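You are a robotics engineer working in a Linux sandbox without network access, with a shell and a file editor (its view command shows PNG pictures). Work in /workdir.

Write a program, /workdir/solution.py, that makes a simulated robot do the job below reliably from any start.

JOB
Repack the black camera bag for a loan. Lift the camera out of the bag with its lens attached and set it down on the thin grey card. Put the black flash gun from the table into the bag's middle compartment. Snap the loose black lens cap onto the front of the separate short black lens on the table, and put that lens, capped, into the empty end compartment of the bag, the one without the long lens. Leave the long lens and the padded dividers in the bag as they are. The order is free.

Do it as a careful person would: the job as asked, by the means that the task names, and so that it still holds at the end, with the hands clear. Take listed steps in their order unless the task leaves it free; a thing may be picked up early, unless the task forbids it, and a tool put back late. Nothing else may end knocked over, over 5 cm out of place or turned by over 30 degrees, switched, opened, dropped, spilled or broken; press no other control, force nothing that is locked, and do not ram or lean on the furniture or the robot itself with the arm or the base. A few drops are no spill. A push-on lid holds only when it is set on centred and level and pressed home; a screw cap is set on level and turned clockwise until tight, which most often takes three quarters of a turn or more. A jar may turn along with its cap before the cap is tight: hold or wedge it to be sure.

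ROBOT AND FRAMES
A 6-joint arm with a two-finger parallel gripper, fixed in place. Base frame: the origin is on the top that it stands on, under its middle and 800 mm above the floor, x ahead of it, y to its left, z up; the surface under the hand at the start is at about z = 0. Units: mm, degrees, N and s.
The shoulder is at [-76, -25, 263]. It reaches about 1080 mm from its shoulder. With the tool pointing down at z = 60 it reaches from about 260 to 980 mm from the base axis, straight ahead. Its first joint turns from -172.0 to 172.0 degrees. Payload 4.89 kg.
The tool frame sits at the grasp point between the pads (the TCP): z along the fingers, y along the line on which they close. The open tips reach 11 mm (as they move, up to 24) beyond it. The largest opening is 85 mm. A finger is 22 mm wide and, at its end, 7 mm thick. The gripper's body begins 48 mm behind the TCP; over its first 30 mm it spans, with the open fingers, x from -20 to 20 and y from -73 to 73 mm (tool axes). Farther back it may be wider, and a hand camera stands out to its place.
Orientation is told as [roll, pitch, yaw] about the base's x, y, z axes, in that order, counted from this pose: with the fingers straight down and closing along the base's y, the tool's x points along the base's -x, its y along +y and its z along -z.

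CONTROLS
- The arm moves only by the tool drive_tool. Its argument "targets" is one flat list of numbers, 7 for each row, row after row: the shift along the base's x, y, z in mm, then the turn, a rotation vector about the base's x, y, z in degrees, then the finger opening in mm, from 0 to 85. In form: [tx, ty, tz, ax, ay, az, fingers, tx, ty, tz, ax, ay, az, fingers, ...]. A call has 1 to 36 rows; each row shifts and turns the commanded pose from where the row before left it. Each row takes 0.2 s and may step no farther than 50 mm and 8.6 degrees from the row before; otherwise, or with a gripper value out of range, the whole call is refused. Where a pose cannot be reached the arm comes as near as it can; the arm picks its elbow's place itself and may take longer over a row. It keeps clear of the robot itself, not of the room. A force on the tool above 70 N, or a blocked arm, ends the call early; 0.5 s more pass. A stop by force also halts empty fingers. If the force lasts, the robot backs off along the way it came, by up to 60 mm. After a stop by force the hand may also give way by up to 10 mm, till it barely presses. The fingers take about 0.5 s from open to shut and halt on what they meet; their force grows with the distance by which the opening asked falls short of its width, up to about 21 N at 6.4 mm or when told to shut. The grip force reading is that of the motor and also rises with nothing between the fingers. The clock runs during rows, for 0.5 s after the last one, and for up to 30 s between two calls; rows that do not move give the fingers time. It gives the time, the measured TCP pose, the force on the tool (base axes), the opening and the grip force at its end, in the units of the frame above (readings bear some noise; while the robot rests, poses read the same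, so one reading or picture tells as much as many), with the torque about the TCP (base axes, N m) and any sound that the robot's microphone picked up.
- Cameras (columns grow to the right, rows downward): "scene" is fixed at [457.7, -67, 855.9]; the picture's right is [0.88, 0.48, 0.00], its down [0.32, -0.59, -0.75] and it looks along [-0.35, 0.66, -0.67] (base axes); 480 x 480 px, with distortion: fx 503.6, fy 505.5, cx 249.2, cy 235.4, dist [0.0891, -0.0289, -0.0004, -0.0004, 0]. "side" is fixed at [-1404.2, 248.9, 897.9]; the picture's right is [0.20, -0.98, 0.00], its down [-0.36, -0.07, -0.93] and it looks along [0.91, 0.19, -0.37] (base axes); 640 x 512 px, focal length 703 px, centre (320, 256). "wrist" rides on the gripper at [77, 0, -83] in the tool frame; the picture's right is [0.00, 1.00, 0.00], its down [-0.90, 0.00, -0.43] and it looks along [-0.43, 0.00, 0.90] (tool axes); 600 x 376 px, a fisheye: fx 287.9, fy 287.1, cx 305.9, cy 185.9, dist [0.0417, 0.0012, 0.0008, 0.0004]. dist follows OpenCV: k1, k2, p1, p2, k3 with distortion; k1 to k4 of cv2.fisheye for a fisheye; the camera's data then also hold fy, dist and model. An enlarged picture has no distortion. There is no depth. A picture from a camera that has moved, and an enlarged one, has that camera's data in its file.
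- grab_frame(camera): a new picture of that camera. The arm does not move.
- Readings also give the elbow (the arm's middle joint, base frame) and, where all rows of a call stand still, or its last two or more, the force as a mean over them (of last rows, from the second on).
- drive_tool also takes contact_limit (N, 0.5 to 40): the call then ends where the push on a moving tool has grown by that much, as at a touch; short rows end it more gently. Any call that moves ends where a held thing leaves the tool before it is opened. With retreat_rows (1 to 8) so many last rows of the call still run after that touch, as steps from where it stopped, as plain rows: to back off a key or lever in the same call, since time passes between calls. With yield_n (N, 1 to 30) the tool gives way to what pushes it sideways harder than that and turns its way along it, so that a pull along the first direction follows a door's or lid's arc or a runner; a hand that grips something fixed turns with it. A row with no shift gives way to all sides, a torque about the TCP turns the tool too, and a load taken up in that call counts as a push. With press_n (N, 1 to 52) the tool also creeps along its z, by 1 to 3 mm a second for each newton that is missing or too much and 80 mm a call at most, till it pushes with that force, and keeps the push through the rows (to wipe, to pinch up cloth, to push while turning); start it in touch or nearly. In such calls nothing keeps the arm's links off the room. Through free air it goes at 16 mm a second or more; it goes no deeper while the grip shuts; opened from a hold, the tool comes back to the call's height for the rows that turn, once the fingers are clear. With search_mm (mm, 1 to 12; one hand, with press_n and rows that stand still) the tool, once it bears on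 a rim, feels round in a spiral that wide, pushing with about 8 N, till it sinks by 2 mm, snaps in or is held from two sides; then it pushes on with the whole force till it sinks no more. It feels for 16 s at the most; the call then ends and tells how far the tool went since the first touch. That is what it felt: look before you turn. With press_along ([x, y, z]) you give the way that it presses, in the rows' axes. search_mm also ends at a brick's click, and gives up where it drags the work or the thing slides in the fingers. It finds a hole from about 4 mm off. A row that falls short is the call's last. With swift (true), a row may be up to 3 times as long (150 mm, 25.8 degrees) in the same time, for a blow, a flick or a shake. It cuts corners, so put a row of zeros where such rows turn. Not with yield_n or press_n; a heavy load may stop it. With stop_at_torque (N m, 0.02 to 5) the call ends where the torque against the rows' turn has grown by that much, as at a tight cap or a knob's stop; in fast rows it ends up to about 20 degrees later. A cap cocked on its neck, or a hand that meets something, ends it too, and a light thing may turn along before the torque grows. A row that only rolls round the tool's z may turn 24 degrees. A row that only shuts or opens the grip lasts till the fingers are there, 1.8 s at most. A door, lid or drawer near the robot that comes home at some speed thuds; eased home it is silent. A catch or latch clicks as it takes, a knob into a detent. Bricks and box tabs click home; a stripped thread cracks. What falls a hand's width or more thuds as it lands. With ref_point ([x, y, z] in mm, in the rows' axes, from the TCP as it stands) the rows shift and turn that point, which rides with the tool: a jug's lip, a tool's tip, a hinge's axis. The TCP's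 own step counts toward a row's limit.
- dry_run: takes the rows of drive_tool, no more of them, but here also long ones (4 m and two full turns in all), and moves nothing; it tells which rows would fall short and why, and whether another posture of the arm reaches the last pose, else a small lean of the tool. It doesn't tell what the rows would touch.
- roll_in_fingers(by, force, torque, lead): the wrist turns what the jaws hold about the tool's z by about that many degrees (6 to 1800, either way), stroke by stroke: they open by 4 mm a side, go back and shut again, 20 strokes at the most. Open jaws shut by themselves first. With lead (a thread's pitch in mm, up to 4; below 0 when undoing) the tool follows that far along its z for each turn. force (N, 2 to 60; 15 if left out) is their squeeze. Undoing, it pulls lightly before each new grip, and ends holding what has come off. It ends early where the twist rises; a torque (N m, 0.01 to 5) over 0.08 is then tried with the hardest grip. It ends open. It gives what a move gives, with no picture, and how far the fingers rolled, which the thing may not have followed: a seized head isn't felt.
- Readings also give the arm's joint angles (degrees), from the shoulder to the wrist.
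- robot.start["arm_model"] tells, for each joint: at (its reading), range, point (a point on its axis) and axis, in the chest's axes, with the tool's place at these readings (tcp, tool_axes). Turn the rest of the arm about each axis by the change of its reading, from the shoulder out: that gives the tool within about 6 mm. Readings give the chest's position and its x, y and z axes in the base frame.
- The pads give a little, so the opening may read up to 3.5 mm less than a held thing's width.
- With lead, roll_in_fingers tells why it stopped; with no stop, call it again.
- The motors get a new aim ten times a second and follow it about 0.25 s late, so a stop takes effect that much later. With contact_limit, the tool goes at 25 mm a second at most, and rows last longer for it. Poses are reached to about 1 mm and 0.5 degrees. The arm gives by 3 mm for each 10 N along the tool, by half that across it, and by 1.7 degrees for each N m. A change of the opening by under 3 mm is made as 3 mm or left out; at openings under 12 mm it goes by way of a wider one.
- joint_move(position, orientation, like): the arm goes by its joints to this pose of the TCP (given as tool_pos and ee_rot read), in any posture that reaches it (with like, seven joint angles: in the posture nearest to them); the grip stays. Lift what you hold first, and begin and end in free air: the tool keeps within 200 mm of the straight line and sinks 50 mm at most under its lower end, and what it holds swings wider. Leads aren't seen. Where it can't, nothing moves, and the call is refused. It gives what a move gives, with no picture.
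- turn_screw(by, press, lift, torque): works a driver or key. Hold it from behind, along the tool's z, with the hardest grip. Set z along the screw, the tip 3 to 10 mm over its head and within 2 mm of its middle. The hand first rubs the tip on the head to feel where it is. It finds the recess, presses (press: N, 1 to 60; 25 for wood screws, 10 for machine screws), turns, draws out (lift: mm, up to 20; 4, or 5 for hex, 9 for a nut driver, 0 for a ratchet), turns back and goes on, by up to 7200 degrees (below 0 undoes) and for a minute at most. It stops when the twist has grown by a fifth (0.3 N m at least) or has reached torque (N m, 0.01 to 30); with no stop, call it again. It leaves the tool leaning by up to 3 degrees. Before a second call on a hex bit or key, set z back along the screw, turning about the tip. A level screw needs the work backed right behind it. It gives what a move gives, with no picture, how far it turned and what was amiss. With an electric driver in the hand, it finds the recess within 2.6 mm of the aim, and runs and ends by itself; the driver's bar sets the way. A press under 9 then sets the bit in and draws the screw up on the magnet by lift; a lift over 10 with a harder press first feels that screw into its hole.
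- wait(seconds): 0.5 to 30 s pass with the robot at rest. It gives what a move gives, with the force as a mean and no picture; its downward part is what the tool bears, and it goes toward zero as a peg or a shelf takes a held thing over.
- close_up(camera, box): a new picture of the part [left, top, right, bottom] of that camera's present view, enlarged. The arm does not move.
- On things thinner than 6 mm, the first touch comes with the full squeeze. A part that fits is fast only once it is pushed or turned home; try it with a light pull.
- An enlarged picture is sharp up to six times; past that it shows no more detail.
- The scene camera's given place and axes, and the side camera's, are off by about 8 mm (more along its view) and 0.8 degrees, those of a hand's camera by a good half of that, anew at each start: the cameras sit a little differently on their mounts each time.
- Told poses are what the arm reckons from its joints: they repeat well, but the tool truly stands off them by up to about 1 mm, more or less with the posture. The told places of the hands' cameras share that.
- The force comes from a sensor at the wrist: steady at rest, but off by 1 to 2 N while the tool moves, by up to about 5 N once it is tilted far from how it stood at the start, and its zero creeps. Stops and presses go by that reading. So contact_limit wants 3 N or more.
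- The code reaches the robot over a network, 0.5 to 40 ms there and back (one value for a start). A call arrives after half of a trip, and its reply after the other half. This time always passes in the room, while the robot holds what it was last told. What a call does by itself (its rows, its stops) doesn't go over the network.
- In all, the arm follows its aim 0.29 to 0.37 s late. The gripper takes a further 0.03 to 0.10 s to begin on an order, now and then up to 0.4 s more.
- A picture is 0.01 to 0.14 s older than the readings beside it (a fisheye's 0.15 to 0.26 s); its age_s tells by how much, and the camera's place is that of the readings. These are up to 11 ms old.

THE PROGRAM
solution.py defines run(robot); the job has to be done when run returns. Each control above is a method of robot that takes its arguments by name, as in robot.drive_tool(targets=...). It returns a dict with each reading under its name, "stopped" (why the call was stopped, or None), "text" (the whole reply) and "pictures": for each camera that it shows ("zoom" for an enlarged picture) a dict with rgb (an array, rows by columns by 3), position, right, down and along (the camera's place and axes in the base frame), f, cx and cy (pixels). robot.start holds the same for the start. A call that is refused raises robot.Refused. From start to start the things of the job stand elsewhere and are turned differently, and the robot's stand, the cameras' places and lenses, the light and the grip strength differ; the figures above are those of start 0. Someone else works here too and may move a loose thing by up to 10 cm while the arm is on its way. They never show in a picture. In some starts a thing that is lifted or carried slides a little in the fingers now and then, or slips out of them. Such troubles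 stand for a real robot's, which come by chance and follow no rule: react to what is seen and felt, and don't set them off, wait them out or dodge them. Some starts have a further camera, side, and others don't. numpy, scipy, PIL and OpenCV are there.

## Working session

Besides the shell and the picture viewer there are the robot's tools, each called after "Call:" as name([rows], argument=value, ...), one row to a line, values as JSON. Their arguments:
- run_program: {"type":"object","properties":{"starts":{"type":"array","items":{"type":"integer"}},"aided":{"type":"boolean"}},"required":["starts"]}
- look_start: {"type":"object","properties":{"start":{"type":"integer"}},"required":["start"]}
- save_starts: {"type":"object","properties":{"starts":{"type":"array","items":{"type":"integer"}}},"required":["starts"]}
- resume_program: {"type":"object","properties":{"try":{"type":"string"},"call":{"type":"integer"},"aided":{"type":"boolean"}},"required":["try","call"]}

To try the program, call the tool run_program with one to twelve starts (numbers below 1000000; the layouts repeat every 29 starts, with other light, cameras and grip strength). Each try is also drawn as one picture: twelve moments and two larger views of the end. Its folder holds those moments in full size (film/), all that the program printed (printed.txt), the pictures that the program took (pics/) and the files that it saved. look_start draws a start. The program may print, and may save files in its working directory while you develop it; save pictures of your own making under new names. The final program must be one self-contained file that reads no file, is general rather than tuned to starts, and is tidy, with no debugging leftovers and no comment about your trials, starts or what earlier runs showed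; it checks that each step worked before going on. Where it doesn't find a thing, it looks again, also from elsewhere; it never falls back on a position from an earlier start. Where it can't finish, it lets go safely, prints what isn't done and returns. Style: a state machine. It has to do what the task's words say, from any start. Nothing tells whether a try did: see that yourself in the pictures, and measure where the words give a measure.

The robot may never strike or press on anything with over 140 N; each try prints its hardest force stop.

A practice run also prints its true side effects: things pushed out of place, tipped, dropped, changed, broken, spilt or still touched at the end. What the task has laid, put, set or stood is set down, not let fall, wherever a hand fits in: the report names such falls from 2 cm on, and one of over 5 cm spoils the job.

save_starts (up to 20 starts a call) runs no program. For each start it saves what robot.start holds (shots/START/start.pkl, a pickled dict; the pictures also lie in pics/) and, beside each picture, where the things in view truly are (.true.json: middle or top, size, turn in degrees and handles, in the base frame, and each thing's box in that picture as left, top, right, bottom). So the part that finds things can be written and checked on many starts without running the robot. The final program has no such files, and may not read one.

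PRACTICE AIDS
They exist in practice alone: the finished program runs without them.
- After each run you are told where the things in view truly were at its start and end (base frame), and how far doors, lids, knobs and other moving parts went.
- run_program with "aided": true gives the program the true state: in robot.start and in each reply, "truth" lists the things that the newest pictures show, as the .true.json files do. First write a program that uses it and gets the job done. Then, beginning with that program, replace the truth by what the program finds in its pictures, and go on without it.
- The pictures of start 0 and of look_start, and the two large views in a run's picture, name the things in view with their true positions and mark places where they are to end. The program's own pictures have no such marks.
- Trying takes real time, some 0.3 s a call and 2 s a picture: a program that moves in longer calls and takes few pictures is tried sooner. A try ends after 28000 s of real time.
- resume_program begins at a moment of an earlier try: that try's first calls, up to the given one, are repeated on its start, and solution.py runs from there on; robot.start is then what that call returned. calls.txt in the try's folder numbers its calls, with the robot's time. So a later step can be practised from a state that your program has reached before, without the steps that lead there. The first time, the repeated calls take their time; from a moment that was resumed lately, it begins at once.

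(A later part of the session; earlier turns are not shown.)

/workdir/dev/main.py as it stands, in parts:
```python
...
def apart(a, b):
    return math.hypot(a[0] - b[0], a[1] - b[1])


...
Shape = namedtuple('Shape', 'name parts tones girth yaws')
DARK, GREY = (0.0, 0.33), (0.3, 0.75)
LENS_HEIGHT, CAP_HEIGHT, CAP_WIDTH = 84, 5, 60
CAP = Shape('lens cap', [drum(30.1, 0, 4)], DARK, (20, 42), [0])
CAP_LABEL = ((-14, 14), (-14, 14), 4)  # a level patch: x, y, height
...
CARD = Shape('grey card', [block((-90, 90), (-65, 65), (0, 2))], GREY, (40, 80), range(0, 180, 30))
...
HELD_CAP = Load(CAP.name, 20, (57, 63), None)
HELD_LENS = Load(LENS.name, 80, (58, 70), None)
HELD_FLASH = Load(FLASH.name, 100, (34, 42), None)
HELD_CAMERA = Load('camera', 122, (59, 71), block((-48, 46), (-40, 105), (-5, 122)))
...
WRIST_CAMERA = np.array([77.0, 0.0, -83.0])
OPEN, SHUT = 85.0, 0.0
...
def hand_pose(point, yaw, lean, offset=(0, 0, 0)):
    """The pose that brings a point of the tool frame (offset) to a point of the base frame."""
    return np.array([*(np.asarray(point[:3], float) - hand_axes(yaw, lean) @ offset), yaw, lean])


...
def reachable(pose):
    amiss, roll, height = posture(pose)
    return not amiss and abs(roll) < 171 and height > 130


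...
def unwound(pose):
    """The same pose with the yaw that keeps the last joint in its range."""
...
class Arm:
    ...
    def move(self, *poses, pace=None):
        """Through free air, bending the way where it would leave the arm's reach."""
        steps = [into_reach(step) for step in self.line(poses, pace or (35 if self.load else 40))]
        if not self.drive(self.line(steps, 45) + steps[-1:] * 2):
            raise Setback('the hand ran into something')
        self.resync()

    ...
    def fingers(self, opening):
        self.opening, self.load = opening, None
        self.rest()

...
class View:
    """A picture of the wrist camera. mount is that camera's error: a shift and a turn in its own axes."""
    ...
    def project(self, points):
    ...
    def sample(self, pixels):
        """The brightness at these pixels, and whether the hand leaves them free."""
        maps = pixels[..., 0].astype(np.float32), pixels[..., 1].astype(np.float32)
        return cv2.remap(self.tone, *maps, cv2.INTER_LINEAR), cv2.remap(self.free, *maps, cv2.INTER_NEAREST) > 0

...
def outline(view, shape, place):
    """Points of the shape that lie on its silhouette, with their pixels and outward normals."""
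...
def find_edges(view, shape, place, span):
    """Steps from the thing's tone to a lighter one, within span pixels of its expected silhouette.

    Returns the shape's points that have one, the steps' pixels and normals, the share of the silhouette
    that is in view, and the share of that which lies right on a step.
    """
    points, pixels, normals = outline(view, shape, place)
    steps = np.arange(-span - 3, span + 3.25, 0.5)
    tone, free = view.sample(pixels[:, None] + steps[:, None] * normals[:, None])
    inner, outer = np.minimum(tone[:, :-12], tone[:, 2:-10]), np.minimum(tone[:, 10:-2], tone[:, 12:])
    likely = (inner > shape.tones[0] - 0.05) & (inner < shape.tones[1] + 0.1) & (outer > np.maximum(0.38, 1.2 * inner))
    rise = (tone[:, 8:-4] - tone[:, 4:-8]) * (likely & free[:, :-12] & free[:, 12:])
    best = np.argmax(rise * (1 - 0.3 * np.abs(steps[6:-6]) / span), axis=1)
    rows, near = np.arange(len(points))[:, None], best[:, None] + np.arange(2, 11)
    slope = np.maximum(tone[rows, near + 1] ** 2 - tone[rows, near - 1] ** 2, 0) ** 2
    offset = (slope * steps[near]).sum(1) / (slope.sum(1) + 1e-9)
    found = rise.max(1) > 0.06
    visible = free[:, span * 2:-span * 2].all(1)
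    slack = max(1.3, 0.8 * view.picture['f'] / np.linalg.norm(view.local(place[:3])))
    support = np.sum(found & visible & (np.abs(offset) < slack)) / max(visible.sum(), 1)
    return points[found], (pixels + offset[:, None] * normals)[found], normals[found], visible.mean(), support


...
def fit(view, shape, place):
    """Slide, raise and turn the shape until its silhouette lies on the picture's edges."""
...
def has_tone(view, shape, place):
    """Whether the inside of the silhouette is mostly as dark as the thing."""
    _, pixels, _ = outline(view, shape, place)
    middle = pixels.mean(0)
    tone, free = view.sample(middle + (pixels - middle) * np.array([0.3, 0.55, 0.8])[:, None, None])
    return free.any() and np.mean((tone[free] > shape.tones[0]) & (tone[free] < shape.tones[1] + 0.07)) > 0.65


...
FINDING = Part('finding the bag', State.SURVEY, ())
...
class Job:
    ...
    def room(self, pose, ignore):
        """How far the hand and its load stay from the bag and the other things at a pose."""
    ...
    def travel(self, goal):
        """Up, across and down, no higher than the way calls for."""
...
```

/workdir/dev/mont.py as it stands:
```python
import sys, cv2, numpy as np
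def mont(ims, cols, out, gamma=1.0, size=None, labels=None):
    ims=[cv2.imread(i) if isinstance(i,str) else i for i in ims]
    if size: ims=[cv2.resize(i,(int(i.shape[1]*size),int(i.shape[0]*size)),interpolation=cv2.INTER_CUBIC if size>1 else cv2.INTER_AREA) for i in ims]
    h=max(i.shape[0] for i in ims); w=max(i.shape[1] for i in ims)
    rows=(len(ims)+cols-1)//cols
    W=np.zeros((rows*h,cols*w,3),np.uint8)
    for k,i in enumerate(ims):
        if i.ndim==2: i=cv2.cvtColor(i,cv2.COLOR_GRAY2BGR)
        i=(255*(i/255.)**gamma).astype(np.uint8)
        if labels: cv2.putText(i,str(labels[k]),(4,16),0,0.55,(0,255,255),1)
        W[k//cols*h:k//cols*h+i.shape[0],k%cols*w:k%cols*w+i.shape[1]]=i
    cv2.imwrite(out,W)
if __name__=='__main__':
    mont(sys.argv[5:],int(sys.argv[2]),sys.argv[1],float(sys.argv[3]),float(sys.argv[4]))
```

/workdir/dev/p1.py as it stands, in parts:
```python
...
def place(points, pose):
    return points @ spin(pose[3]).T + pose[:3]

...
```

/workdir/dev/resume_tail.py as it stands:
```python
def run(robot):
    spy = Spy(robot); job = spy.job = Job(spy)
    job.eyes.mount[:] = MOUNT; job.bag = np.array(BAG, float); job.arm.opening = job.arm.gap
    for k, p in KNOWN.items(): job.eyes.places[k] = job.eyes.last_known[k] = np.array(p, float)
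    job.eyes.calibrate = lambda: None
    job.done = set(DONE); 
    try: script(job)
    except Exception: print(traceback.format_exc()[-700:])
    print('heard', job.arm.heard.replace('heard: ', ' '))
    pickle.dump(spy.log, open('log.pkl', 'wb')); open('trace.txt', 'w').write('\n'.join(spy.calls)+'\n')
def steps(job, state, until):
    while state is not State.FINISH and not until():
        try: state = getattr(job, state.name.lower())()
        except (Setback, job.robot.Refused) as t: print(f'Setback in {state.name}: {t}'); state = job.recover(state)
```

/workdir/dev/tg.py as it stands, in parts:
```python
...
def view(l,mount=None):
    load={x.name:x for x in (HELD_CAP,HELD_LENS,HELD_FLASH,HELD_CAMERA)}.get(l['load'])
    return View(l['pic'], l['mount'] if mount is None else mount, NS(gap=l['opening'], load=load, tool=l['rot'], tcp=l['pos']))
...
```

View /workdir/pics/m.png

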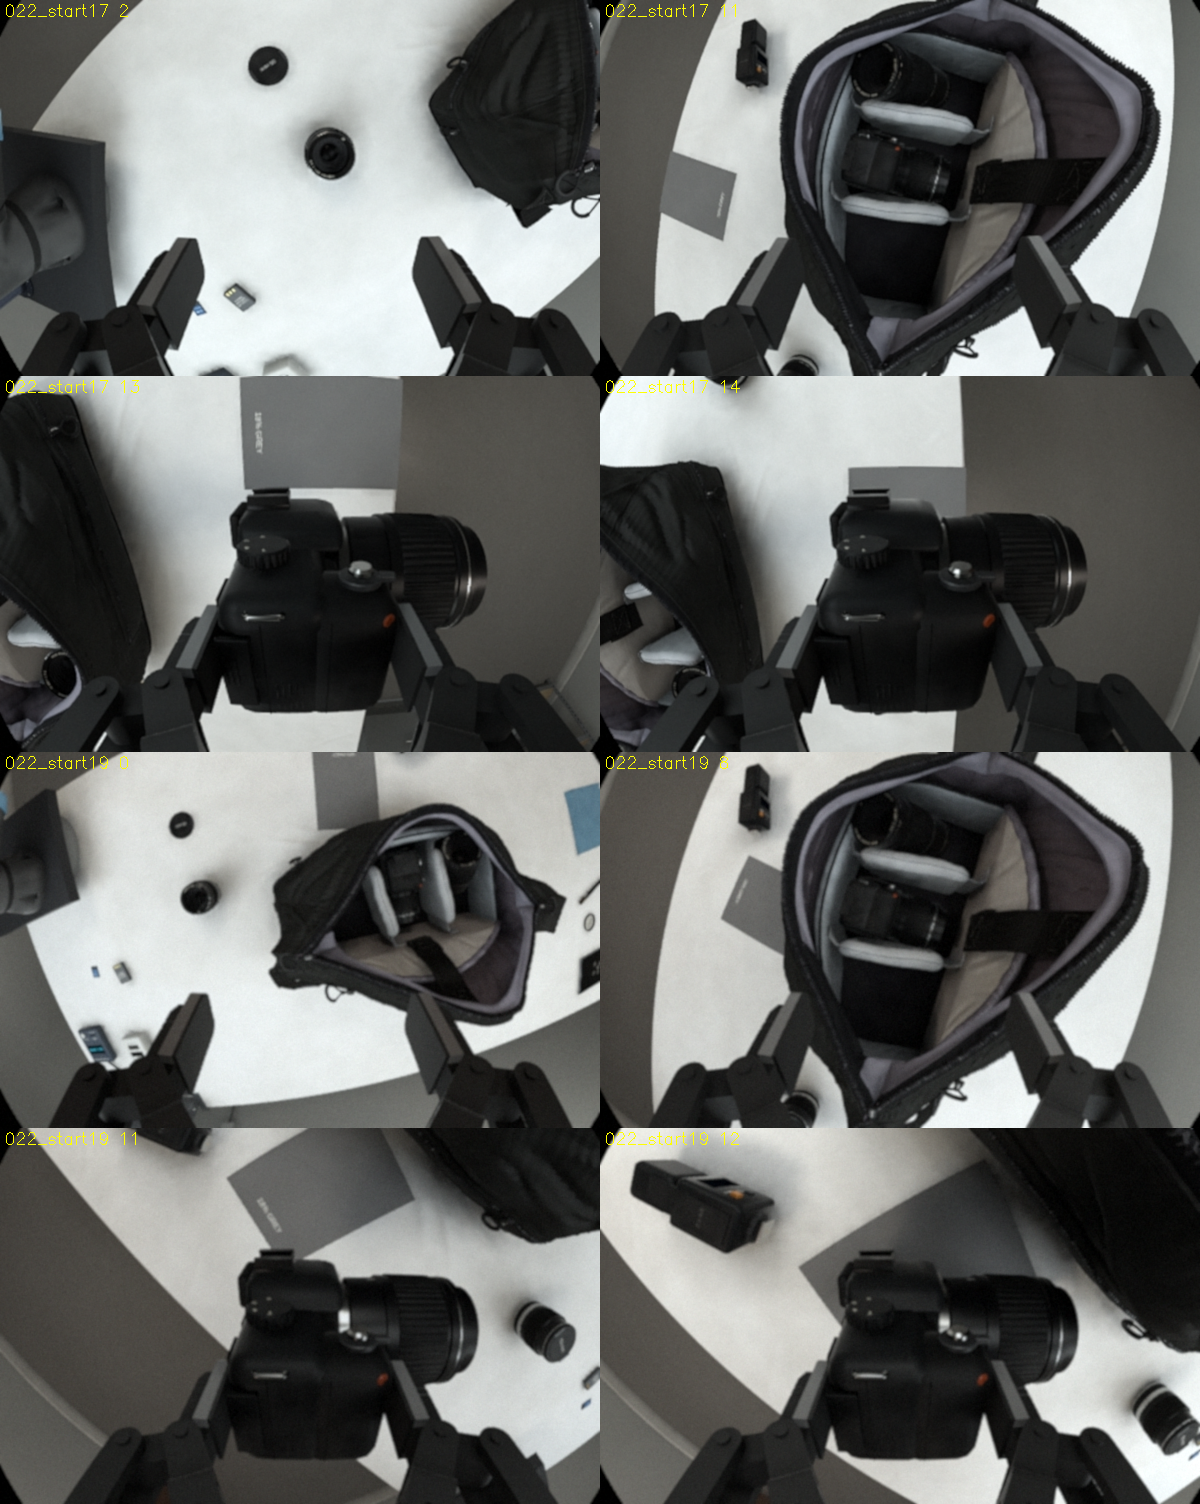

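```bash
cd /workdir; cat dev/replay.py; python3 - <<'EOF'
import sys,pickle,json; sys.path.insert(0,'/workdir/dev')
from mont import mont
L=pickle.load(open('runs/022_start3/log.pkl','rb'))
print([(i,e['tag']) for i,e in enumerate(L)][14:26])
ims=[L[i]['pic']['rgb'][...,::-1].copy() for i in (17,20,21,24)]
mont(ims,2,'/workdir/pics/m.png',1.0,1.0,['17','20','21','24'])
for k,t in L[0]['truth'].items():
    if k in('reflex camera','flash gun','fixed telephoto lens','middle bag compartment','right bag compartment'): print(t)
print(L[-1]['truth'].get('middle bag compartment'),L[-1]['truth'].get('right bag compartment'))
print(L[22]['truth'].get('fixed telephoto lens'),L[22]['truth'].get('fifty-five millimetre lens cap'))
EOF
```

```text
from tg import *
import time
N={'lens cap':'fifty-five millimetre lens cap','short lens':'fixed telephoto lens','flash gun':'flash gun','grey card':'grey card'}
W={'pick_cap':CAP,'seat_cap':LENS,'press_cap':LENS,'pick_lens':LENS,'set_camera':CARD,'pick_flash':FLASH}
LOADS={x.name:x for x in (HELD_CAP,HELD_LENS,HELD_FLASH,HELD_CAMERA)}
def replay(d,upto=99,verbose=False):
    L=pickle.load(open(d+'/log.pkl','rb')); arm=NS(); cur={}
    E=Eyes(NS(grab_frame=lambda camera: {'pictures':{'wrist':cur['l']['pic']}}),arm); out=[]; t0=time.time()
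    for i,l in enumerate(L[:upto]):
        if l['pic']['rgb'].shape[0]!=376: continue
        cur['l']=l; arm.gap,arm.load,arm.tool,arm.tcp=l['opening'],LOADS.get(l['load']),l['rot'],l['pos']
        tag=l['tag'].split()[1]
        if l['load']: E.forget(l['load'])
        if tag=='press_cap': E.shapes[LENS.name]=CAPPED_LENS
        if tag=='check_flash': E.forget(LENS.name)
        w=W.get(tag) if l['pos'][2]<300 else None
        before={k:v for k,v in E.places.items()}
        v=E.look(w and w.name)
        for k,p in E.places.items():
            if before.get(k) is p: continue
            t=l['truth'].get(N[k])
            if t is None: continue
            e=apart(p,t['centre'])
            if w and k==w.name: out.append(f'{k[0]}{e:.1f}')
            elif e>12: out.append(f'FALSE({i},{k},{p[:2].round()},{t["centre"]})')
        if w and w.name not in E.places: out.append(f'MISS({i},{w.name})')
        if w is CAP and CAP.name in E.places and l['pos'][2]>100: out.append('up' if shows_detail(v,E.places[CAP.name],CAP_LABEL) else 'DOWN')
        if tag=='press_cap': f,o=fit_capped_lens(v,E.last_known[LENS.name]); out.append(f'[{o} {f.support:.2f}]')
        if tag=='seat_cap' and 'm' not in cur: cur['m']=E.mount.round(1).tolist()
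    print(d[5:],cur.get('m'),' '.join(out),f'{time.time()-t0:.0f}s')
if __name__=='__main__':
    for d in sorted(sum((glob.glob('runs/'+a) for a in sys.argv[1:]),[])): replay(d,32)
[(14, '56 check_lens'), (15, '58 pick_lens'), (16, '60 pick_lens'), (17, '67 check_lens'), (18, '68 check_lens'), (19, '70 pick_lens'), (20, '72 pick_lens'), (21, '74 pick_lens'), (22, '76 pick_lens'), (23, '78 pick_lens'), (24, '81 pick_lens'), (25, '83 pick_lens')]
{'name': 'reflex camera', 'centre': [793.0, 416.0, 74.0], 'size': [123.0, 84.0, 70.0], 'yaw': 176.0, 'tilt': 90, 'foot_top_z': [12.0, 135.0]}
{'name': 'flash gun', 'centre': [685.0, 682.0, 30.0], 'size': [60.0, 38.0, 100.0], 'yaw': -101.0, 'tilt': 90, 'foot_top_z': [0.0, 60.0]}
{'name': 'fixed telephoto lens', 'centre': [491.0, 129.0, 42.0], 'size': [60.0, 60.0, 84.0], 'yaw': -78.0, 'tilt': 0, 'foot_top_z': [0.0, 84.0]}
{'name': 'right bag compartment', 'top': [739.0, 275.0, 12.0], 'size': [124.0, 132.0], 'yaw': -135.0}
{'name': 'middle bag compartment', 'top': [828.0, 390.0, 12.0], 'size': [88.0, 164.0], 'yaw': -135.0} {'name': 'right bag compartment', 'top': [739.0, 275.0, 12.0], 'size': [124.0, 132.0], 'yaw': -135.0}
{'name': 'fixed telephoto lens', 'centre': [582.0, 99.0, 33.0], 'size': [60.0, 60.0, 84.0], 'yaw': -109.0, 'tilt': 90, 'foot_top_z': [-9.0, 76.0]} {'name': 'fifty-five millimetre lens cap', 'centre': [624.0, 85.0, 33.0], 'size': [60.0, 60.0, 5.0], 'yaw': -109.0, 'tilt': 90, 'foot_top_z': [-2.0, 68.0]}
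```

View /workdir/pics/m.png

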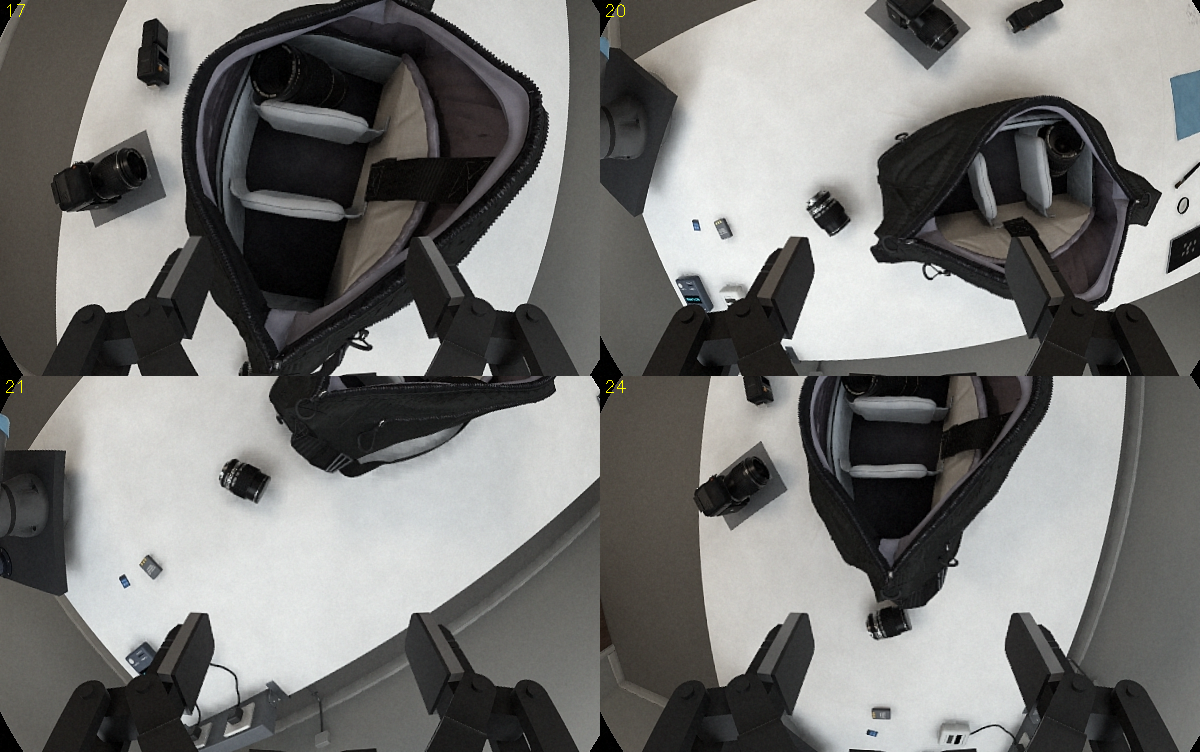

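```bash
cd /workdir; cat dev/tg.py | head -20; cat > dev/tcard.py <<'EOF'
from tg import *
LOADS={x.name:x for x in (HELD_CAP,HELD_LENS,HELD_FLASH,HELD_CAMERA)}
for d in sorted(glob.glob('runs/022_*')+glob.glob('runs/018_*')):
    L=pickle.load(open(d+'/log.pkl','rb')); out=[]; n=0
    for i,l in enumerate(L):
        if l['pic']['rgb'].shape[0]!=376 or l['load']!='camera' or l['pos'][2]>300 or n>2: continue
        n+=1
        arm=NS(gap=l['opening'],load=HELD_CAMERA,tool=l['rot'],tcp=l['pos'])
        v=View(l['pic'],l['mount'],arm); t=l['truth']['grey card']
        p=np.array([*t['centre'][:2],0,t['yaw']+90.])
        f=fit(v,CARD,p+(2,2,0,1))
        _, pixels, _ = outline(v, CARD, f.place); middle = pixels.mean(0)
        tone, free = v.sample(middle + (pixels - middle) * np.array([0.3, 0.55, 0.8])[:, None, None])
        out.append(f"z{l['pos'][2]:.0f} e{apart(f.place,p):.1f} dz{f.place[2]:.0f} v{f.visible:.2f} s{f.support:.2f} t{np.percentile(tone[free],[20,50,80]).round(2)}")
    print(d[5:],' | '.join(out))
EOF
cd /workdir && PYTHONPATH=dev python3 dev/tcard.py
```

```text
import sys,pickle,glob; sys.path.insert(0,'/workdir/dev')
from main import *
from types import SimpleNamespace as NS
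def view(l,mount=None):
    load={x.name:x for x in (HELD_CAP,HELD_LENS,HELD_FLASH,HELD_CAMERA)}.get(l['load'])
    return View(l['pic'], l['mount'] if mount is None else mount, NS(gap=l['opening'], load=load, tool=l['rot'], tcp=l['pos']))
def inner(v,shape,place):
    _, pixels, _ = outline(v, shape, place)
    middle = pixels.mean(0)
    tone, free = v.sample(middle + (pixels - middle) * np.array([0.3, 0.55, 0.8])[:, None, None])
    return np.percentile(tone[free],[35,65]).round(2).tolist() if free.any() else None
if __name__=='__main__':
    L=pickle.load(open('runs/018_start12/log.pkl','rb'))
    for i,sh in ((4,CAP),(5,CAP),(8,CAP),(11,CAP),(12,LENS),(14,LENS),(18,LENS)):
        l=L[i]; v=view(l); f=fit(v,sh,l['places'][sh.name]); print(i,l['places'][sh.name].round(1),f.place.round(1),round(f.visible,2),round(f.support,2),inner(v,sh,f.place),has_tone(v,sh,f.place),l['mount'].round(1))
    print([ (l['tag'],l['truth'].get('fixed telephoto lens',{}).get('centre')) for l in L[11:19]])
    for d in sorted(glob.glob('runs/01[58]_*')):
        L=pickle.load(open(d+'/log.pkl','rb')); R={}
        for i,l in enumerate(L[:-1]):
            if l['pic']['rgb'].shape[0]!=376: continueTraceback (most recent call last):
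  File "/workdir/dev/tcard.py", line 1, in <module>
    from tg import *
  File "/workdir/dev/tg.py", line 2, in <module>
    from main import *
  File "/workdir/dev/main.py", line 13, in <module>
    import cv2
ModuleNotFoundError: No module named 'cv2'
```

```bash
cd /workdir && echo $PYTHONPATH; python3 dev/tcard.py
```

```text
018_start11 z258 e1.1 dz-1 v0.36 s1.00 t[0.42 0.43 0.45] | z152 e0.4 dz0 v0.39 s1.00 t[0.34 0.37 0.39]
018_start12 z258 e1.2 dz3 v0.37 s1.00 t[0.44 0.47 0.5 ] | z152 e1.0 dz3 v0.41 s1.00 t[0.47 0.47 0.5 ]
018_start3 z258 e1.5 dz1 v0.42 s1.00 t[0.49 0.5  0.5 ] | z152 e1.8 dz1 v0.41 s1.00 t[0.44 0.45 0.47]
018_start4 z257 e0.8 dz-1 v0.41 s1.00 t[0.53 0.53 0.54] | z152 e0.4 dz-0 v0.40 s1.00 t[0.46 0.47 0.48]
018_start5 z258 e5.9 dz-1 v0.43 s0.82 t[0.53 0.54 0.55] | z152 e0.5 dz-0 v0.41 s1.00 t[0.47 0.49 0.51]
018_start6 z258 e0.2 dz-0 v0.39 s1.00 t[0.52 0.53 0.55] | z152 e0.1 dz-0 v0.40 s1.00 t[0.46 0.48 0.49]
018_start8 z258 e2.9 dz-0 v0.37 s1.00 t[0.48 0.49 0.5 ] | z151 e0.2 dz-0 v0.40 s1.00 t[0.41 0.43 0.46]
018_start9 z258 e0.9 dz0 v0.41 s1.00 t[0.51 0.52 0.53] | z152 e1.0 dz0 v0.40 s1.00 t[0.45 0.45 0.47]
022_start12 z257 e2.0 dz0 v0.36 s1.00 t[0.44 0.47 0.5 ] | z152 e1.0 dz0 v0.39 s1.00 t[0.48 0.49 0.55]
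022_start15 z257 e0.3 dz0 v0.37 s1.00 t[0.51 0.52 0.55] | z152 e0.6 dz-0 v0.39 s1.00 t[0.4  0.43 0.47]
022_start16 z257 e1.3 dz-0 v0.48 s1.00 t[0.47 0.5  0.51] | z152 e1.1 dz-1 v0.40 s1.00 t[0.37 0.39 0.47]
022_start17 z257 e2.9 dz0 v0.36 s0.49 t[0.55 0.57 0.58] | z257 e2.9 dz0 v0.36 s0.49 t[0.54 0.56 0.57]
022_start18 z257 e0.8 dz2 v0.52 s1.00 t[0.53 0.54 0.55] | z152 e1.3 dz2 v0.41 s1.00 t[0.46 0.47 0.51]
022_start19 z257 e0.5 dz-1 v0.55 s0.91 t[0.41 0.48 0.51] | z152 e0.3 dz0 v0.39 s0.58 t[0.21 0.25 0.28] | z256 e0.6 dz-2 v0.55 s0.93 t[0.42 0.49 0.52]
022_start20 z257 e0.7 dz0 v0.36 s1.00 t[0.41 0.43 0.46] | z152 e0.4 dz-0 v0.39 s1.00 t[0.29 0.33 0.4 ]
022_start3 z257 e1.6 dz1 v0.39 s1.00 t[0.49 0.5  0.51] | z152 e1.4 dz1 v0.40 s1.00 t[0.43 0.45 0.47]
```

```bash
cd /workdir && python3 dev/replay.py '018_*' '022_*' > /tmp/rep0.txt; python3 - <<'EOF'
s=open('dev/main.py').read()
s=s.replace("""    likely = (inner > shape.tones[0] - 0.05) & (inner < shape.tones[1] + 0.1) & (outer > np.maximum(0.38, 1.2 * inner))
""","""    likely = (inner > SHADE * shape.tones[0]) & (inner < shape.tones[1] + 0.1) & (outer > np.maximum(0.3, 1.2 * inner))
""")
s=s.replace("""    visible = free[:, span * 2:-span * 2].all(1)
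""","""    visible = free[:, span * 2:-span * 2].all(1) & (found | (tone[:, -1] > 1.5 * shape.tones[0]))
""")
s=s.replace("""    that is in view, and the share of that which lies right on a step.
""","""    that is in view, and the share of that which lies right on a step. Where a grey thing borders on
    something darker, its silhouette counts as hidden.
""")
s=s.replace("""    return free.any() and np.mean((tone[free] > shape.tones[0]) & (tone[free] < shape.tones[1] + 0.07)) > 0.65
""","""    return free.any() and np.mean(((tone > SHADE * shape.tones[0]) & (tone < shape.tones[1] + 0.07))[free]) > 0.65
""")
s=s.replace("""DARK, GREY = (0.0, 0.33), (0.3, 0.75)
""","""DARK, GREY = (0.0, 0.33), (0.3, 0.75)
SHADE = 0.5  # the share of its tone that a thing keeps in a shadow
""")
open('dev/main.py','w').write(s)
EOF
python3 dev/tcard.py | grep -E "start(17|19|20)"; python3 dev/replay.py '018_*' '022_*' > /tmp/rep1.txt; cut -c1-260 /tmp/rep0.txt; echo; cut -c1-260 /tmp/rep1.txt
```

```text
022_start17 z257 e2.9 dz0 v0.21 s0.82 t[0.55 0.57 0.58] | z257 e2.9 dz0 v0.20 s0.90 t[0.54 0.56 0.57]
022_start19 z257 e0.5 dz-1 v0.55 s1.00 t[0.41 0.48 0.51] | z152 e0.3 dz0 v0.25 s1.00 t[0.21 0.25 0.28] | z256 e0.6 dz-2 v0.55 s1.00 t[0.42 0.49 0.52]
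022_start20 z257 e0.7 dz0 v0.36 s1.00 t[0.41 0.43 0.46] | z152 e0.4 dz-0 v0.39 s1.00 t[0.29 0.33 0.4 ]
018_start11 [5.9, 3.6, -2.1, 0.2, -0.1, -0.0] l1.4 up l1.4 s1.4 s1.2 [0 0.86] g1.0 g0.4 s0.9 s1.1 s0.6 s0.9 f1.5 f1.8 8s
018_start12 [4.7, -0.5, 7.2, -0.2, -0.5, 0.2] l1.0 up l1.0 l0.9 up l0.9 l0.7 up l0.7 s0.7 s0.8 FALSE(15,lens cap,[255. 281.],[284.0, 380.0, 132.0]) l103.1 DOWN l103.3 s1.0 s1.8 [0 0.82] s0.5 [0 0.81] s1.1 [0 0.89] g0.7 g0.8 14s
018_start3 [-2.1, 0.2, -1.2, 0.0, 0.1, -0.1] l1.1 up l1.2 s2.4 14s
018_start4 [-4.3, 4.6, -3.1, 0.3, 0.0, 0.2] l1.4 up l1.3 s1.5 s1.8 [0 0.88] g0.9 g0.5 s0.9 s1.0 f2.0 f2.0 7s
018_start5 [-0.5, -0.4, 6.8, 0.3, 0.0, 0.2] l0.2 up l0.4 s1.1 s1.4 [0 0.87] g2.1 g0.4 s0.6 s0.5 f2.5 f2.6 6s
018_start6 [1.7, 0.9, -0.8, -0.2, 0.7, -0.2] l0.9 up l0.9 s1.0 s1.1 [0 0.86] g0.2 g0.3 s0.3 s0.3 f1.5 f1.2 8s
018_start8 [3.6, 2.7, -0.9, 0.0, 0.1, -0.4] l0.4 up l0.3 s0.5 s0.6 [0 0.87] g3.4 g0.1 s0.6 s0.6 f1.8 f2.1 8s
018_start9 [3.2, 0.8, -1.2, -0.0, 0.5, -0.2] l0.8 up l0.8 s0.8 s1.1 [0 0.83] g0.9 g0.9 s1.1 s1.0 f2.2 f2.3 7s
022_start12 [4.5, -1.2, 6.5, -0.3, -0.5, 0.1] l0.9 up l1.0 s0.9 g0.9 g1.1 s0.8 s1.6 s1.3 s2.0 f2.6 f2.7 8s
022_start15 [-4.8, 0.3, 7.1, -0.0, -0.1, -0.1] l0.3 up l0.3 s0.5 g1.2 g1.0 s1.3 s2.3 f1.8 f2.3 f2.3 f2.8 8s
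022_start16 [-0.0, 0.9, -5.1, -0.1, -0.5, 0.1] l1.1 up l1.2 s1.0 g1.0 g1.0 s1.8 s1.9 f1.0 f1.9 8s
022_start17 [-0.5, 2.0, 9.3, 0.3, 0.0, 0.4] l1.6 up l1.6 l1.5 up l1.1 s0.7 MISS(13,grey card) MISS(20,grey card) 8s
022_start18 [0.1, -2.5, -3.2, -0.3, 0.0, 0.4] l1.3 up l1.4 s1.4 g0.7 g1.4 s1.6 s2.4 f1.3 f1.5 7s
022_start19 [-1.0, -2.8, -1.2, -0.4, 0.0, -0.3] l0.8 up l0.8 s0.8 g0.4 MISS(12,grey card) g1.1 MISS(18,grey card) g1.6 MISS(24,grey card) g1.4 MISS(30,grey card) 11s
022_start20 [2.4, 4.9, 0.0, 0.3, -0.3, 0.1] l1.1 up l1.2 s1.0 g0.7 g0.7 s1.8 s2.7 f2.0 f2.3 6s
022_start3 [-2.1, 0.3, -1.4, 0.0, 0.1, -0.1] l1.0 up l1.1 s2.4 g1.5 g1.5 s1.0 s1.2 10s

018_start11 [5.9, 3.6, -2.1, 0.2, -0.1, -0.0] l1.4 up l1.4 s1.4 s1.2 [0 0.86] g1.1 g0.4 s0.9 s1.1 s0.6 s0.9 f1.5 f1.7 8s
018_start12 [4.7, -0.5, 7.2, -0.2, -0.5, 0.2] l1.0 up l1.0 l0.9 up l0.9 l0.7 up l0.7 s0.7 s0.8 FALSE(15,lens cap,[255. 281.],[284.0, 380.0, 132.0]) l103.1 DOWN l103.3 s1.0 s1.8 [0 0.83] s0.5 [3 0.88] s1.1 [0 0.88] g0.7 g0.8 14s
018_start3 [-2.1, 0.2, -1.2, 0.0, 0.1, -0.1] l1.1 up l1.2 s2.4 13s
018_start4 [-4.3, 4.6, -3.1, 0.3, 0.0, 0.2] l1.4 up l1.3 s1.5 s1.8 [0 0.88] g0.9 g0.5 s0.9 s1.0 f2.0 f2.0 7s
018_start5 [-0.5, -0.4, 6.8, 0.3, 0.0, 0.2] l0.2 up l0.4 s1.1 s1.4 [0 0.87] g2.1 g0.4 s0.6 s0.5 f2.5 f2.6 5s
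018_start6 [1.7, 0.9, -0.8, -0.2, 0.7, -0.2] l0.9 up l0.9 s1.0 s1.1 [0 0.86] g0.2 g0.3 s0.3 s0.3 f1.5 f1.2 7s
018_start8 [3.6, 2.7, -0.9, 0.0, 0.1, -0.4] l0.4 up l0.3 s0.5 s0.6 [0 0.87] g3.4 g0.1 s0.5 s0.6 f1.8 f2.0 8s
018_start9 [3.1, 0.8, -1.2, -0.0, 0.5, -0.2] l0.8 up l0.8 s0.8 s1.1 [0 0.83] g0.9 g0.9 s1.1 s1.0 f2.2 f2.3 7s
022_start12 [4.5, -1.2, 6.5, -0.3, -0.5, 0.1] l0.9 up l1.0 s0.9 g0.9 g1.1 s0.8 s1.6 s1.3 s2.0 f2.6 f2.7 7s
022_start15 [-4.8, 0.3, 7.1, -0.0, -0.1, -0.1] l0.3 up l0.3 s0.5 g1.2 g1.0 s1.3 s2.0 f1.8 f2.3 f2.3 f2.8 8s
022_start16 [-0.0, 0.9, -5.1, -0.1, -0.5, 0.1] l1.1 up l1.2 s1.0 g1.0 g1.0 s1.8 s1.9 f1.0 f1.9 8s
022_start17 [-0.5, 1.9, 9.3, 0.3, 0.0, 0.4] l1.6 up l1.6 l1.5 up l1.1 s0.7 MISS(13,grey card) MISS(20,grey card) 9s
022_start18 [0.1, -2.5, -3.2, -0.3, 0.0, 0.4] l1.3 up l1.4 s1.4 g0.7 g1.4 s1.7 s2.3 f1.3 f1.5 7s
022_start19 [-1.0, -2.8, -1.2, -0.4, 0.0, -0.3] l0.8 up l0.8 s0.8 g0.4 MISS(12,grey card) g1.1 MISS(18,grey card) g1.6 MISS(24,grey card) g1.3 MISS(30,grey card) 11s
022_start20 [2.4, 4.9, 0.0, 0.3, -0.3, 0.1] l1.1 up l1.2 s1.0 g0.7 g0.7 s1.9 s2.6 f2.0 f2.2 6s
022_start3 [-2.2, 0.3, -1.3, 0.0, 0.1, -0.1] l1.0 up l1.2 s2.4 g1.5 g1.5 s1.0 s1.2 10s
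```

```bash
cd /workdir && grep -n "set_camera\|lift_camera" runs/022_start18/trace.txt | cut -d: -f2- | cut -c1-130; grep -n "stow_lens\|stow_flash\|pick_flash" runs/022_start18/trace.txt | cut -d: -f2- | cut -c1-130; python3 -c "
import pickle
for r in ('022_start18','022_start16'):
  L=pickle.load(open(f'runs/{r}/log.pkl','rb')); print(r,L[-1]['mount'].round(2).tolist(),L[-1]['bag'].round(1).tolist(),{k:v.round(1).tolist() for k,v in L[9]['places'].items()})"
```

```text
35 lift_camera t=71.1 n=36 {} p=[767.8, 313.1, 362.3] r=[0.1, 22.7, -98.8] F=[-0.5, 0.8, -0.1] w=85.3 []
36 lift_camera t=73.0 n=6 {} p=[794.3, 329.9, 362.1] r=[-0.1, 25.0, -119.6] F=[-1.2, 0.6, -0.1] w=85.3 ['mean force: [-0.76, 0.74,
37 lift_camera grab_frame
38 lift_camera close_up
39 lift_camera t=74.6 n=2 {} p=[794.2, 329.9, 362.0] r=[-0.1, 25.0, -119.6] F=[-1.2, 0.8, -0.3] w=77.1 []
40 lift_camera t=77.2 n=10 {} p=[795.8, 411.6, 172.4] r=[0.0, 0.1, -134.7] F=[-0.1, 0.5, 0.3] w=77.1 ['mean force: [0.2, 0.38, -0.
41 lift_camera t=79.5 n=8 {'contact_limit': 5} p=[795.6, 411.5, 132.2] r=[0.0, 0.0, -134.8] F=[0.4, 0.7, 0.5] w=77.1 []
42 lift_camera t=80.8 n=2 {} p=[795.3, 411.6, 132.7] r=[-0.1, -0.1, -134.7] F=[-1.4, 0.3, 0.5] w=65.2 ['mean force: [-0.79, 0.61, 
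43 lift_camera t=82.6 n=5 {} p=[795.9, 411.9, 162.2] r=[-0.2, -0.2, -134.6] F=[0.3, 1.2, -7.4] w=65.2 ['mean force: [0.5, 1.3, -7.
44 lift_camera t=86.2 n=15 {} p=[738.2, 405.5, 368.0] r=[0.2, 2.7, -135.1] F=[0.5, 1.0, -7.3] w=64.7 ['mean force: [0.07, 0.72, -7
45 set_camera t=93.5 n=33 {} p=[459.9, 509.4, 256.8] r=[-0.1, 0.1, 40.5] F=[0.3, 0.6, -6.4] w=64.7 ['mean force: [0.39, 0.83, -7.2
46 set_camera grab_frame
47 set_camera t=96.0 n=8 {} p=[401.4, 462.1, 151.9] r=[0.2, 0.2, 40.8] F=[0.2, 0.9, -6.7] w=65.2 ['mean force: [0.46, 1.0, -7.22]'
48 set_camera grab_frame
49 set_camera t=99.2 n=15 {'contact_limit': 5} p=[401.6, 462.0, 123.4] r=[0.2, 0.0, 40.8] F=[-0.3, 0.8, -5.9] w=64.7 ['stopped in 
50 set_camera t=100.3 n=2 {} p=[401.5, 462.1, 123.5] r=[-0.3, 0.0, 40.8] F=[-0.4, 0.4, 0.0] w=85.3 []
51 set_camera t=102.6 n=8 {} p=[401.5, 462.1, 242.6] r=[-0.3, 0.0, 40.3] F=[0.0, 0.3, -0.6] w=85.3 ['mean force: [-0.1, 0.31, -0.3
64 stow_lens t=128.4 n=19 {} p=[772.1, 307.0, 345.1] r=[0.1, -3.1, -110.7] F=[-0.5, 0.3, -4.2] w=66.7 ['mean force: [-0.12, 0.72, 
65 stow_lens t=136.3 n=36 {'contact_limit': 14} p=[778.9, 299.8, 177.1] r=[-0.4, -21.6, -119.4] F=[0.4, -0.2, -3.8] w=66.7 []
66 stow_lens t=140.4 n=17 {'contact_limit': 14} p=[756.3, 296.3, 103.4] r=[0.2, -14.2, -116.8] F=[0.6, 0.3, -3.7] w=66.7 []
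67 stow_lens t=143.3 n=18 {'contact_limit': 6} p=[756.1, 295.8, 86.7] r=[0.1, -14.1, -116.8] F=[0.5, 1.0, -2.2] w=66.7 ['stopped i
68 stow_lens t=144.4 n=2 {} p=[756.2, 295.7, 86.8] r=[-0.4, -14.0, -116.7] F=[0.5, 0.4, 0.2] w=75.1 []
69 stow_lens t=148.3 n=16 {} p=[777.5, 298.3, 159.9] r=[-0.2, -21.8, -121.8] F=[1.2, 0.5, -0.4] w=75.1 ['mean force: [1.06, 0.31, 
70 stow_lens t=151.6 n=13 {} p=[772.9, 305.5, 344.9] r=[0.1, -3.0, -110.9] F=[0.4, 0.8, -0.2] w=75.1 ['mean force: [0.17, 0.92, -0
71 stow_lens t=152.6 n=2 {} p=[772.9, 305.5, 344.9] r=[0.1, -3.0, -110.9] F=[0.1, 0.8, -0.4] w=85.3 []
77 pick_flash t=161.5 n=17 {} p=[661.9, 627.9, 164.7] r=[0.0, 25.2, -114.6] F=[-0.5, 1.4, 0.2] w=85.3 ['mean force: [-0.17, 1.34, 
78 pick_flash grab_frame
79 pick_flash t=162.8 n=2 {} p=[661.9, 627.9, 165.7] r=[0.0, 25.2, -114.6] F=[-0.3, 1.3, 0.2] w=62.3 ['mean force: [-0.37, 1.22, 0
80 pick_flash t=164.3 n=4 {} p=[674.2, 656.2, 97.9] r=[0.0, 25.1, -113.7] F=[-0.2, 1.1, 0.3] w=62.3 ['mean force: [0.06, 1.63, -0.
81 pick_flash grab_frame
82 pick_flash t=166.7 n=8 {'contact_limit': 5} p=[679.6, 671.2, 66.1] r=[0.0, 25.1, -113.7] F=[-0.1, 0.8, -0.1] w=62.3 []
83 pick_flash t=168.6 n=2 {} p=[679.9, 671.0, 66.5] r=[-0.1, 24.9, -113.8] F=[-0.3, 1.0, 0.4] w=38.0 ['mean force: [-0.25, 0.89, 0
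84 pick_flash t=170.3 n=5 {} p=[679.5, 670.7, 96.3] r=[0.0, 24.9, -113.7] F=[0.1, 1.4, -3.2] w=38.0 ['mean force: [-0.21, 1.35, -3
85 stow_flash t=175.4 n=22 {} p=[809.0, 368.2, 335.1] r=[-0.1, 0.0, -40.8] F=[0.4, 0.9, -2.2] w=38.0 ['mean force: [0.5, 0.95, -2.
86 stow_flash t=183.2 n=36 {'contact_limit': 10} p=[831.4, 375.4, 163.3] r=[-0.1, -11.9, -40.8] F=[-0.1, 0.8, -1.9] w=38.0 []
87 stow_flash t=184.1 n=1 {'contact_limit': 10} p=[831.6, 375.0, 158.8] r=[-0.1, -11.9, -40.8] F=[0.1, 0.8, -1.5] w=38.0 []
88 stow_flash t=188.7 n=24 {'contact_limit': 4} p=[832.0, 374.7, 115.9] r=[-0.3, -11.8, -40.8] F=[0.5, 1.2, -1.1] w=38.0 ['stopped
89 stow_flash t=189.7 n=2 {} p=[832.2, 374.6, 116.7] r=[0.1, -11.9, -40.9] F=[0.7, 0.9, 2.0] w=44.4 []
90 stow_flash t=193.4 n=15 {} p=[808.6, 368.7, 335.4] r=[0.3, -0.1, -40.4] F=[0.2, 1.4, -0.1] w=44.4 ['mean force: [-0.14, 1.25, 0
91 stow_flash t=195.2 n=2 {} p=[809.2, 368.1, 335.1] r=[0.3, -0.1, -40.4] F=[0.0, 1.3, -0.1] w=85.3 []
022_start18 [-0.48, -1.83, -3.47, -0.17, 0.12, 0.42] [824.4, 383.8, 0.0, 315.4] {'short lens': [506.9, 142.0, 0.0, 0.0], 'flash gun': [685.6, 683.3, 0.0, 65.7], 'grey card': [391.4, 471.3, 0.0, 130.8]}
022_start16 [-0.16, 1.37, -4.02, 0.01, -0.49, 0.08] [311.3, 854.5, 0.0, 0.3] {'short lens': [262.4, 472.7, 0.0, 0.0], 'grey card': [72.1, 722.3, 0.0, -42.3], 'flash gun': [9.4, 967.2, 0.0, 111.2]}
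```

```bash
cd /workdir; cat > dev/s_ring.py <<'EOF'
MOUNT=[-0.48, -1.83, -3.47, -0.17, 0.12, 0.42]; BAG=[824.4, 383.8, 0.0, 315.4]
KNOWN={}; DONE=[FINDING]
def ring(job, c, yaws, lean=50, d=260):
    for yaw in yaws:
        p = unwound(hand_pose((c[0], c[1], 50), yaw, lean, WRIST_CAMERA + d*np.array([-0.3,0,0.95])))
        if reachable(p) and job.room(p,None) > 10:
            job.arm.move(np.array([*job.arm.pose[:2],330,job.arm.pose[3],0])); job.travel(np.array([*p[:2],330,p[3],0])); job.arm.move(p); job.robot.grab_frame(camera='wrist')
        else: print('skip',yaw,end=' ')
def script(job):
    job.eyes.shapes={}
    job.arm.fingers(OPEN)
    c=(401.5,462.1)
    ring(job,c,[40],lean=15)
    ring(job,c,[0,-45,-90,-135,180,135,90,45],lean=-25)
    ring(job,c,[45,0],lean=55)
EOF
cat dev/main.py dev/tail.py dev/resume_tail.py dev/s_ring.py > solution.py
```

```text
(no output)
```

Call:
resume_program(try="022_start18", call=51, aided=true)

```text
start 18: the program ran to its end; ended at 170 s after 38 calls; force stops 0; side effects: none; picture: runs/023_start18/film.png
truly, at the start (base frame, mm): reflex camera middle [793.0, 416.0, 74.0], turned 176.0 degrees; grey card middle [392.0, 474.0, 1.0], turned 41.0 degrees; flash gun middle [685.0, 682.0, 30.0], turned -101.0 degrees; fixed telephoto lens middle [507.0, 144.0, 42.0], turned -1.0 degrees; zip pull middle [696.0, 214.0, 231.0], turned -129.0 degrees
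truly, at the end (base frame, mm): reflex camera middle [401.0, 458.0, 64.0], turned -42.0 degrees; grey card middle [392.0, 474.0, 1.0], turned 41.0 degrees; flash gun middle [685.0, 682.0, 30.0], turned -101.0 degrees; middle bag compartment top [828.0, 390.0, 12.0], turned -135.0 degrees; fixed telephoto lens middle [508.0, 142.0, 42.0], turned -1.0 degrees; shutter button middle [368.0, 458.0, 108.0], slid to -0.0 (shut 0.0, open 2.0); camera power switch middle [370.0, 461.0, 108.0], turned to 0.0 degrees (shut 0.0, open 35.0); card door middle [422.0, 446.0, 126.0], turned to -0.0 degrees (shut 0.0, open 120.0); mode dial middle [391.0, 430.0, 93.0], turned to 0.0 degrees (shut 0.0, open 180.0); standard zoom lens middle [368.0, 505.0, 52.0], turned -43.0 degrees; zoom ring middle [365.0, 509.0, 52.0], turned to 0.2 degrees (shut 0.0, open 70.0); zip pull middle [624.0, 324.0, 60.0], turned 146.0 degrees; fifty-five millimetre lens cap middle [508.0, 142.0, 87.0], turned -134.0 degrees; focus ring middle [508.0, 142.0, 51.0], turned to 0.0 degrees (shut 0.0, open 150.0); fixed telephoto aperture ring middle [508.0, 142.0, 13.0], turned to 0.0 degrees (shut 0.0, open 45.0); zip pull middle [637.0, 226.0, 49.0], turned -136.0 degrees
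truly, parts that move: battery door turns from 0 (shut) to 110 (open) degrees: 0 at the start, 0 to 0 on the way, 0 at the end; card door turns from 0 (shut) to 120 (open) degrees: -0 at the start, -0 to -0 on the way, -0 at the end; zoom ring turns from 0 (shut) to 70 (open) degrees: 0 at the start, 0 to 0.2 on the way, 0.2 at the end; zoom sleeve slides from 0 (shut) to -30 (open) mm: -0 at the start, -0.1 to -0 on the way, -0.1 at the end; focus ring turns from 0 (shut) to 150 (open) degrees: 0 at the start, 0 to 0 on the way, 0 at the end; fixed telephoto aperture ring turns from 0 (shut) to 45 (open) degrees: 0 at the start, 0 to 0 on the way, 0 at the end; left divider tab turns from -70 (shut) to 70 (open) degrees: -1.3 at the start, -2 to -1.3 on the way, -2 at the end; flash battery door turns from 0 (shut) to 120 (open) degrees: -0 at the start, -0 to -0 on the way, -0 at the end
skip 45 skip 0 heard
```

```bash
cd /workdir; python3 - <<'EOF'
import sys,pickle,json; sys.path.insert(0,'/workdir/dev')
from tg import *
from mont import mont
L=pickle.load(open('runs/023_start18/log.pkl','rb'))
ims=[]
for l in L:
    v=view(l); u,w=v.project(np.array([390,475,55.])).astype(int)
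    im=cv2.copyMakeBorder(l['pic']['rgb'][...,::-1],200,200,200,200,0)[w+200-110:w+200+110,u+200-110:u+200+110]
    ims.append(cv2.resize(im,None,fx=2,fy=2,interpolation=cv2.INTER_CUBIC))
mont(ims,3,'/workdir/pics/m.png',0.6,1.0,[str(i) for i in range(len(L))])
for k in ('reflex camera','standard zoom lens','zoom ring','shutter button','mode dial'): print(L[-1]['truth'][k])
EOF
```

```text
{'name': 'reflex camera', 'centre': [401.0, 458.0, 64.0], 'size': [123.0, 84.0, 70.0], 'yaw': -42.0, 'tilt': 90, 'foot_top_z': [2.0, 125.0]}
{'name': 'standard zoom lens', 'centre': [368.0, 505.0, 52.0], 'size': [65.0, 65.0, 86.0], 'yaw': -43.0, 'tilt': 90, 'foot_top_z': [19.0, 85.0]}
{'name': 'zoom ring', 'centre': [365.0, 509.0, 52.0], 'moves': 'turns', 'axis': [-0.65, 0.76, 0.0], 'pivot': [365.0, 509.0, 52.0], 'now': 0.2, 'shut_open': [0.0, 70.0]}
{'name': 'shutter button', 'centre': [368.0, 458.0, 108.0], 'moves': 'slides', 'axis': [0.76, 0.65, 0.0], 'now': -0.0, 'shut_open': [0.0, 2.0]}
{'name': 'mode dial', 'centre': [391.0, 430.0, 93.0], 'moves': 'turns', 'axis': [0.76, 0.65, 0.0], 'pivot': [394.0, 432.0, 93.0], 'now': 0.0, 'shut_open': [0.0, 180.0]}
```

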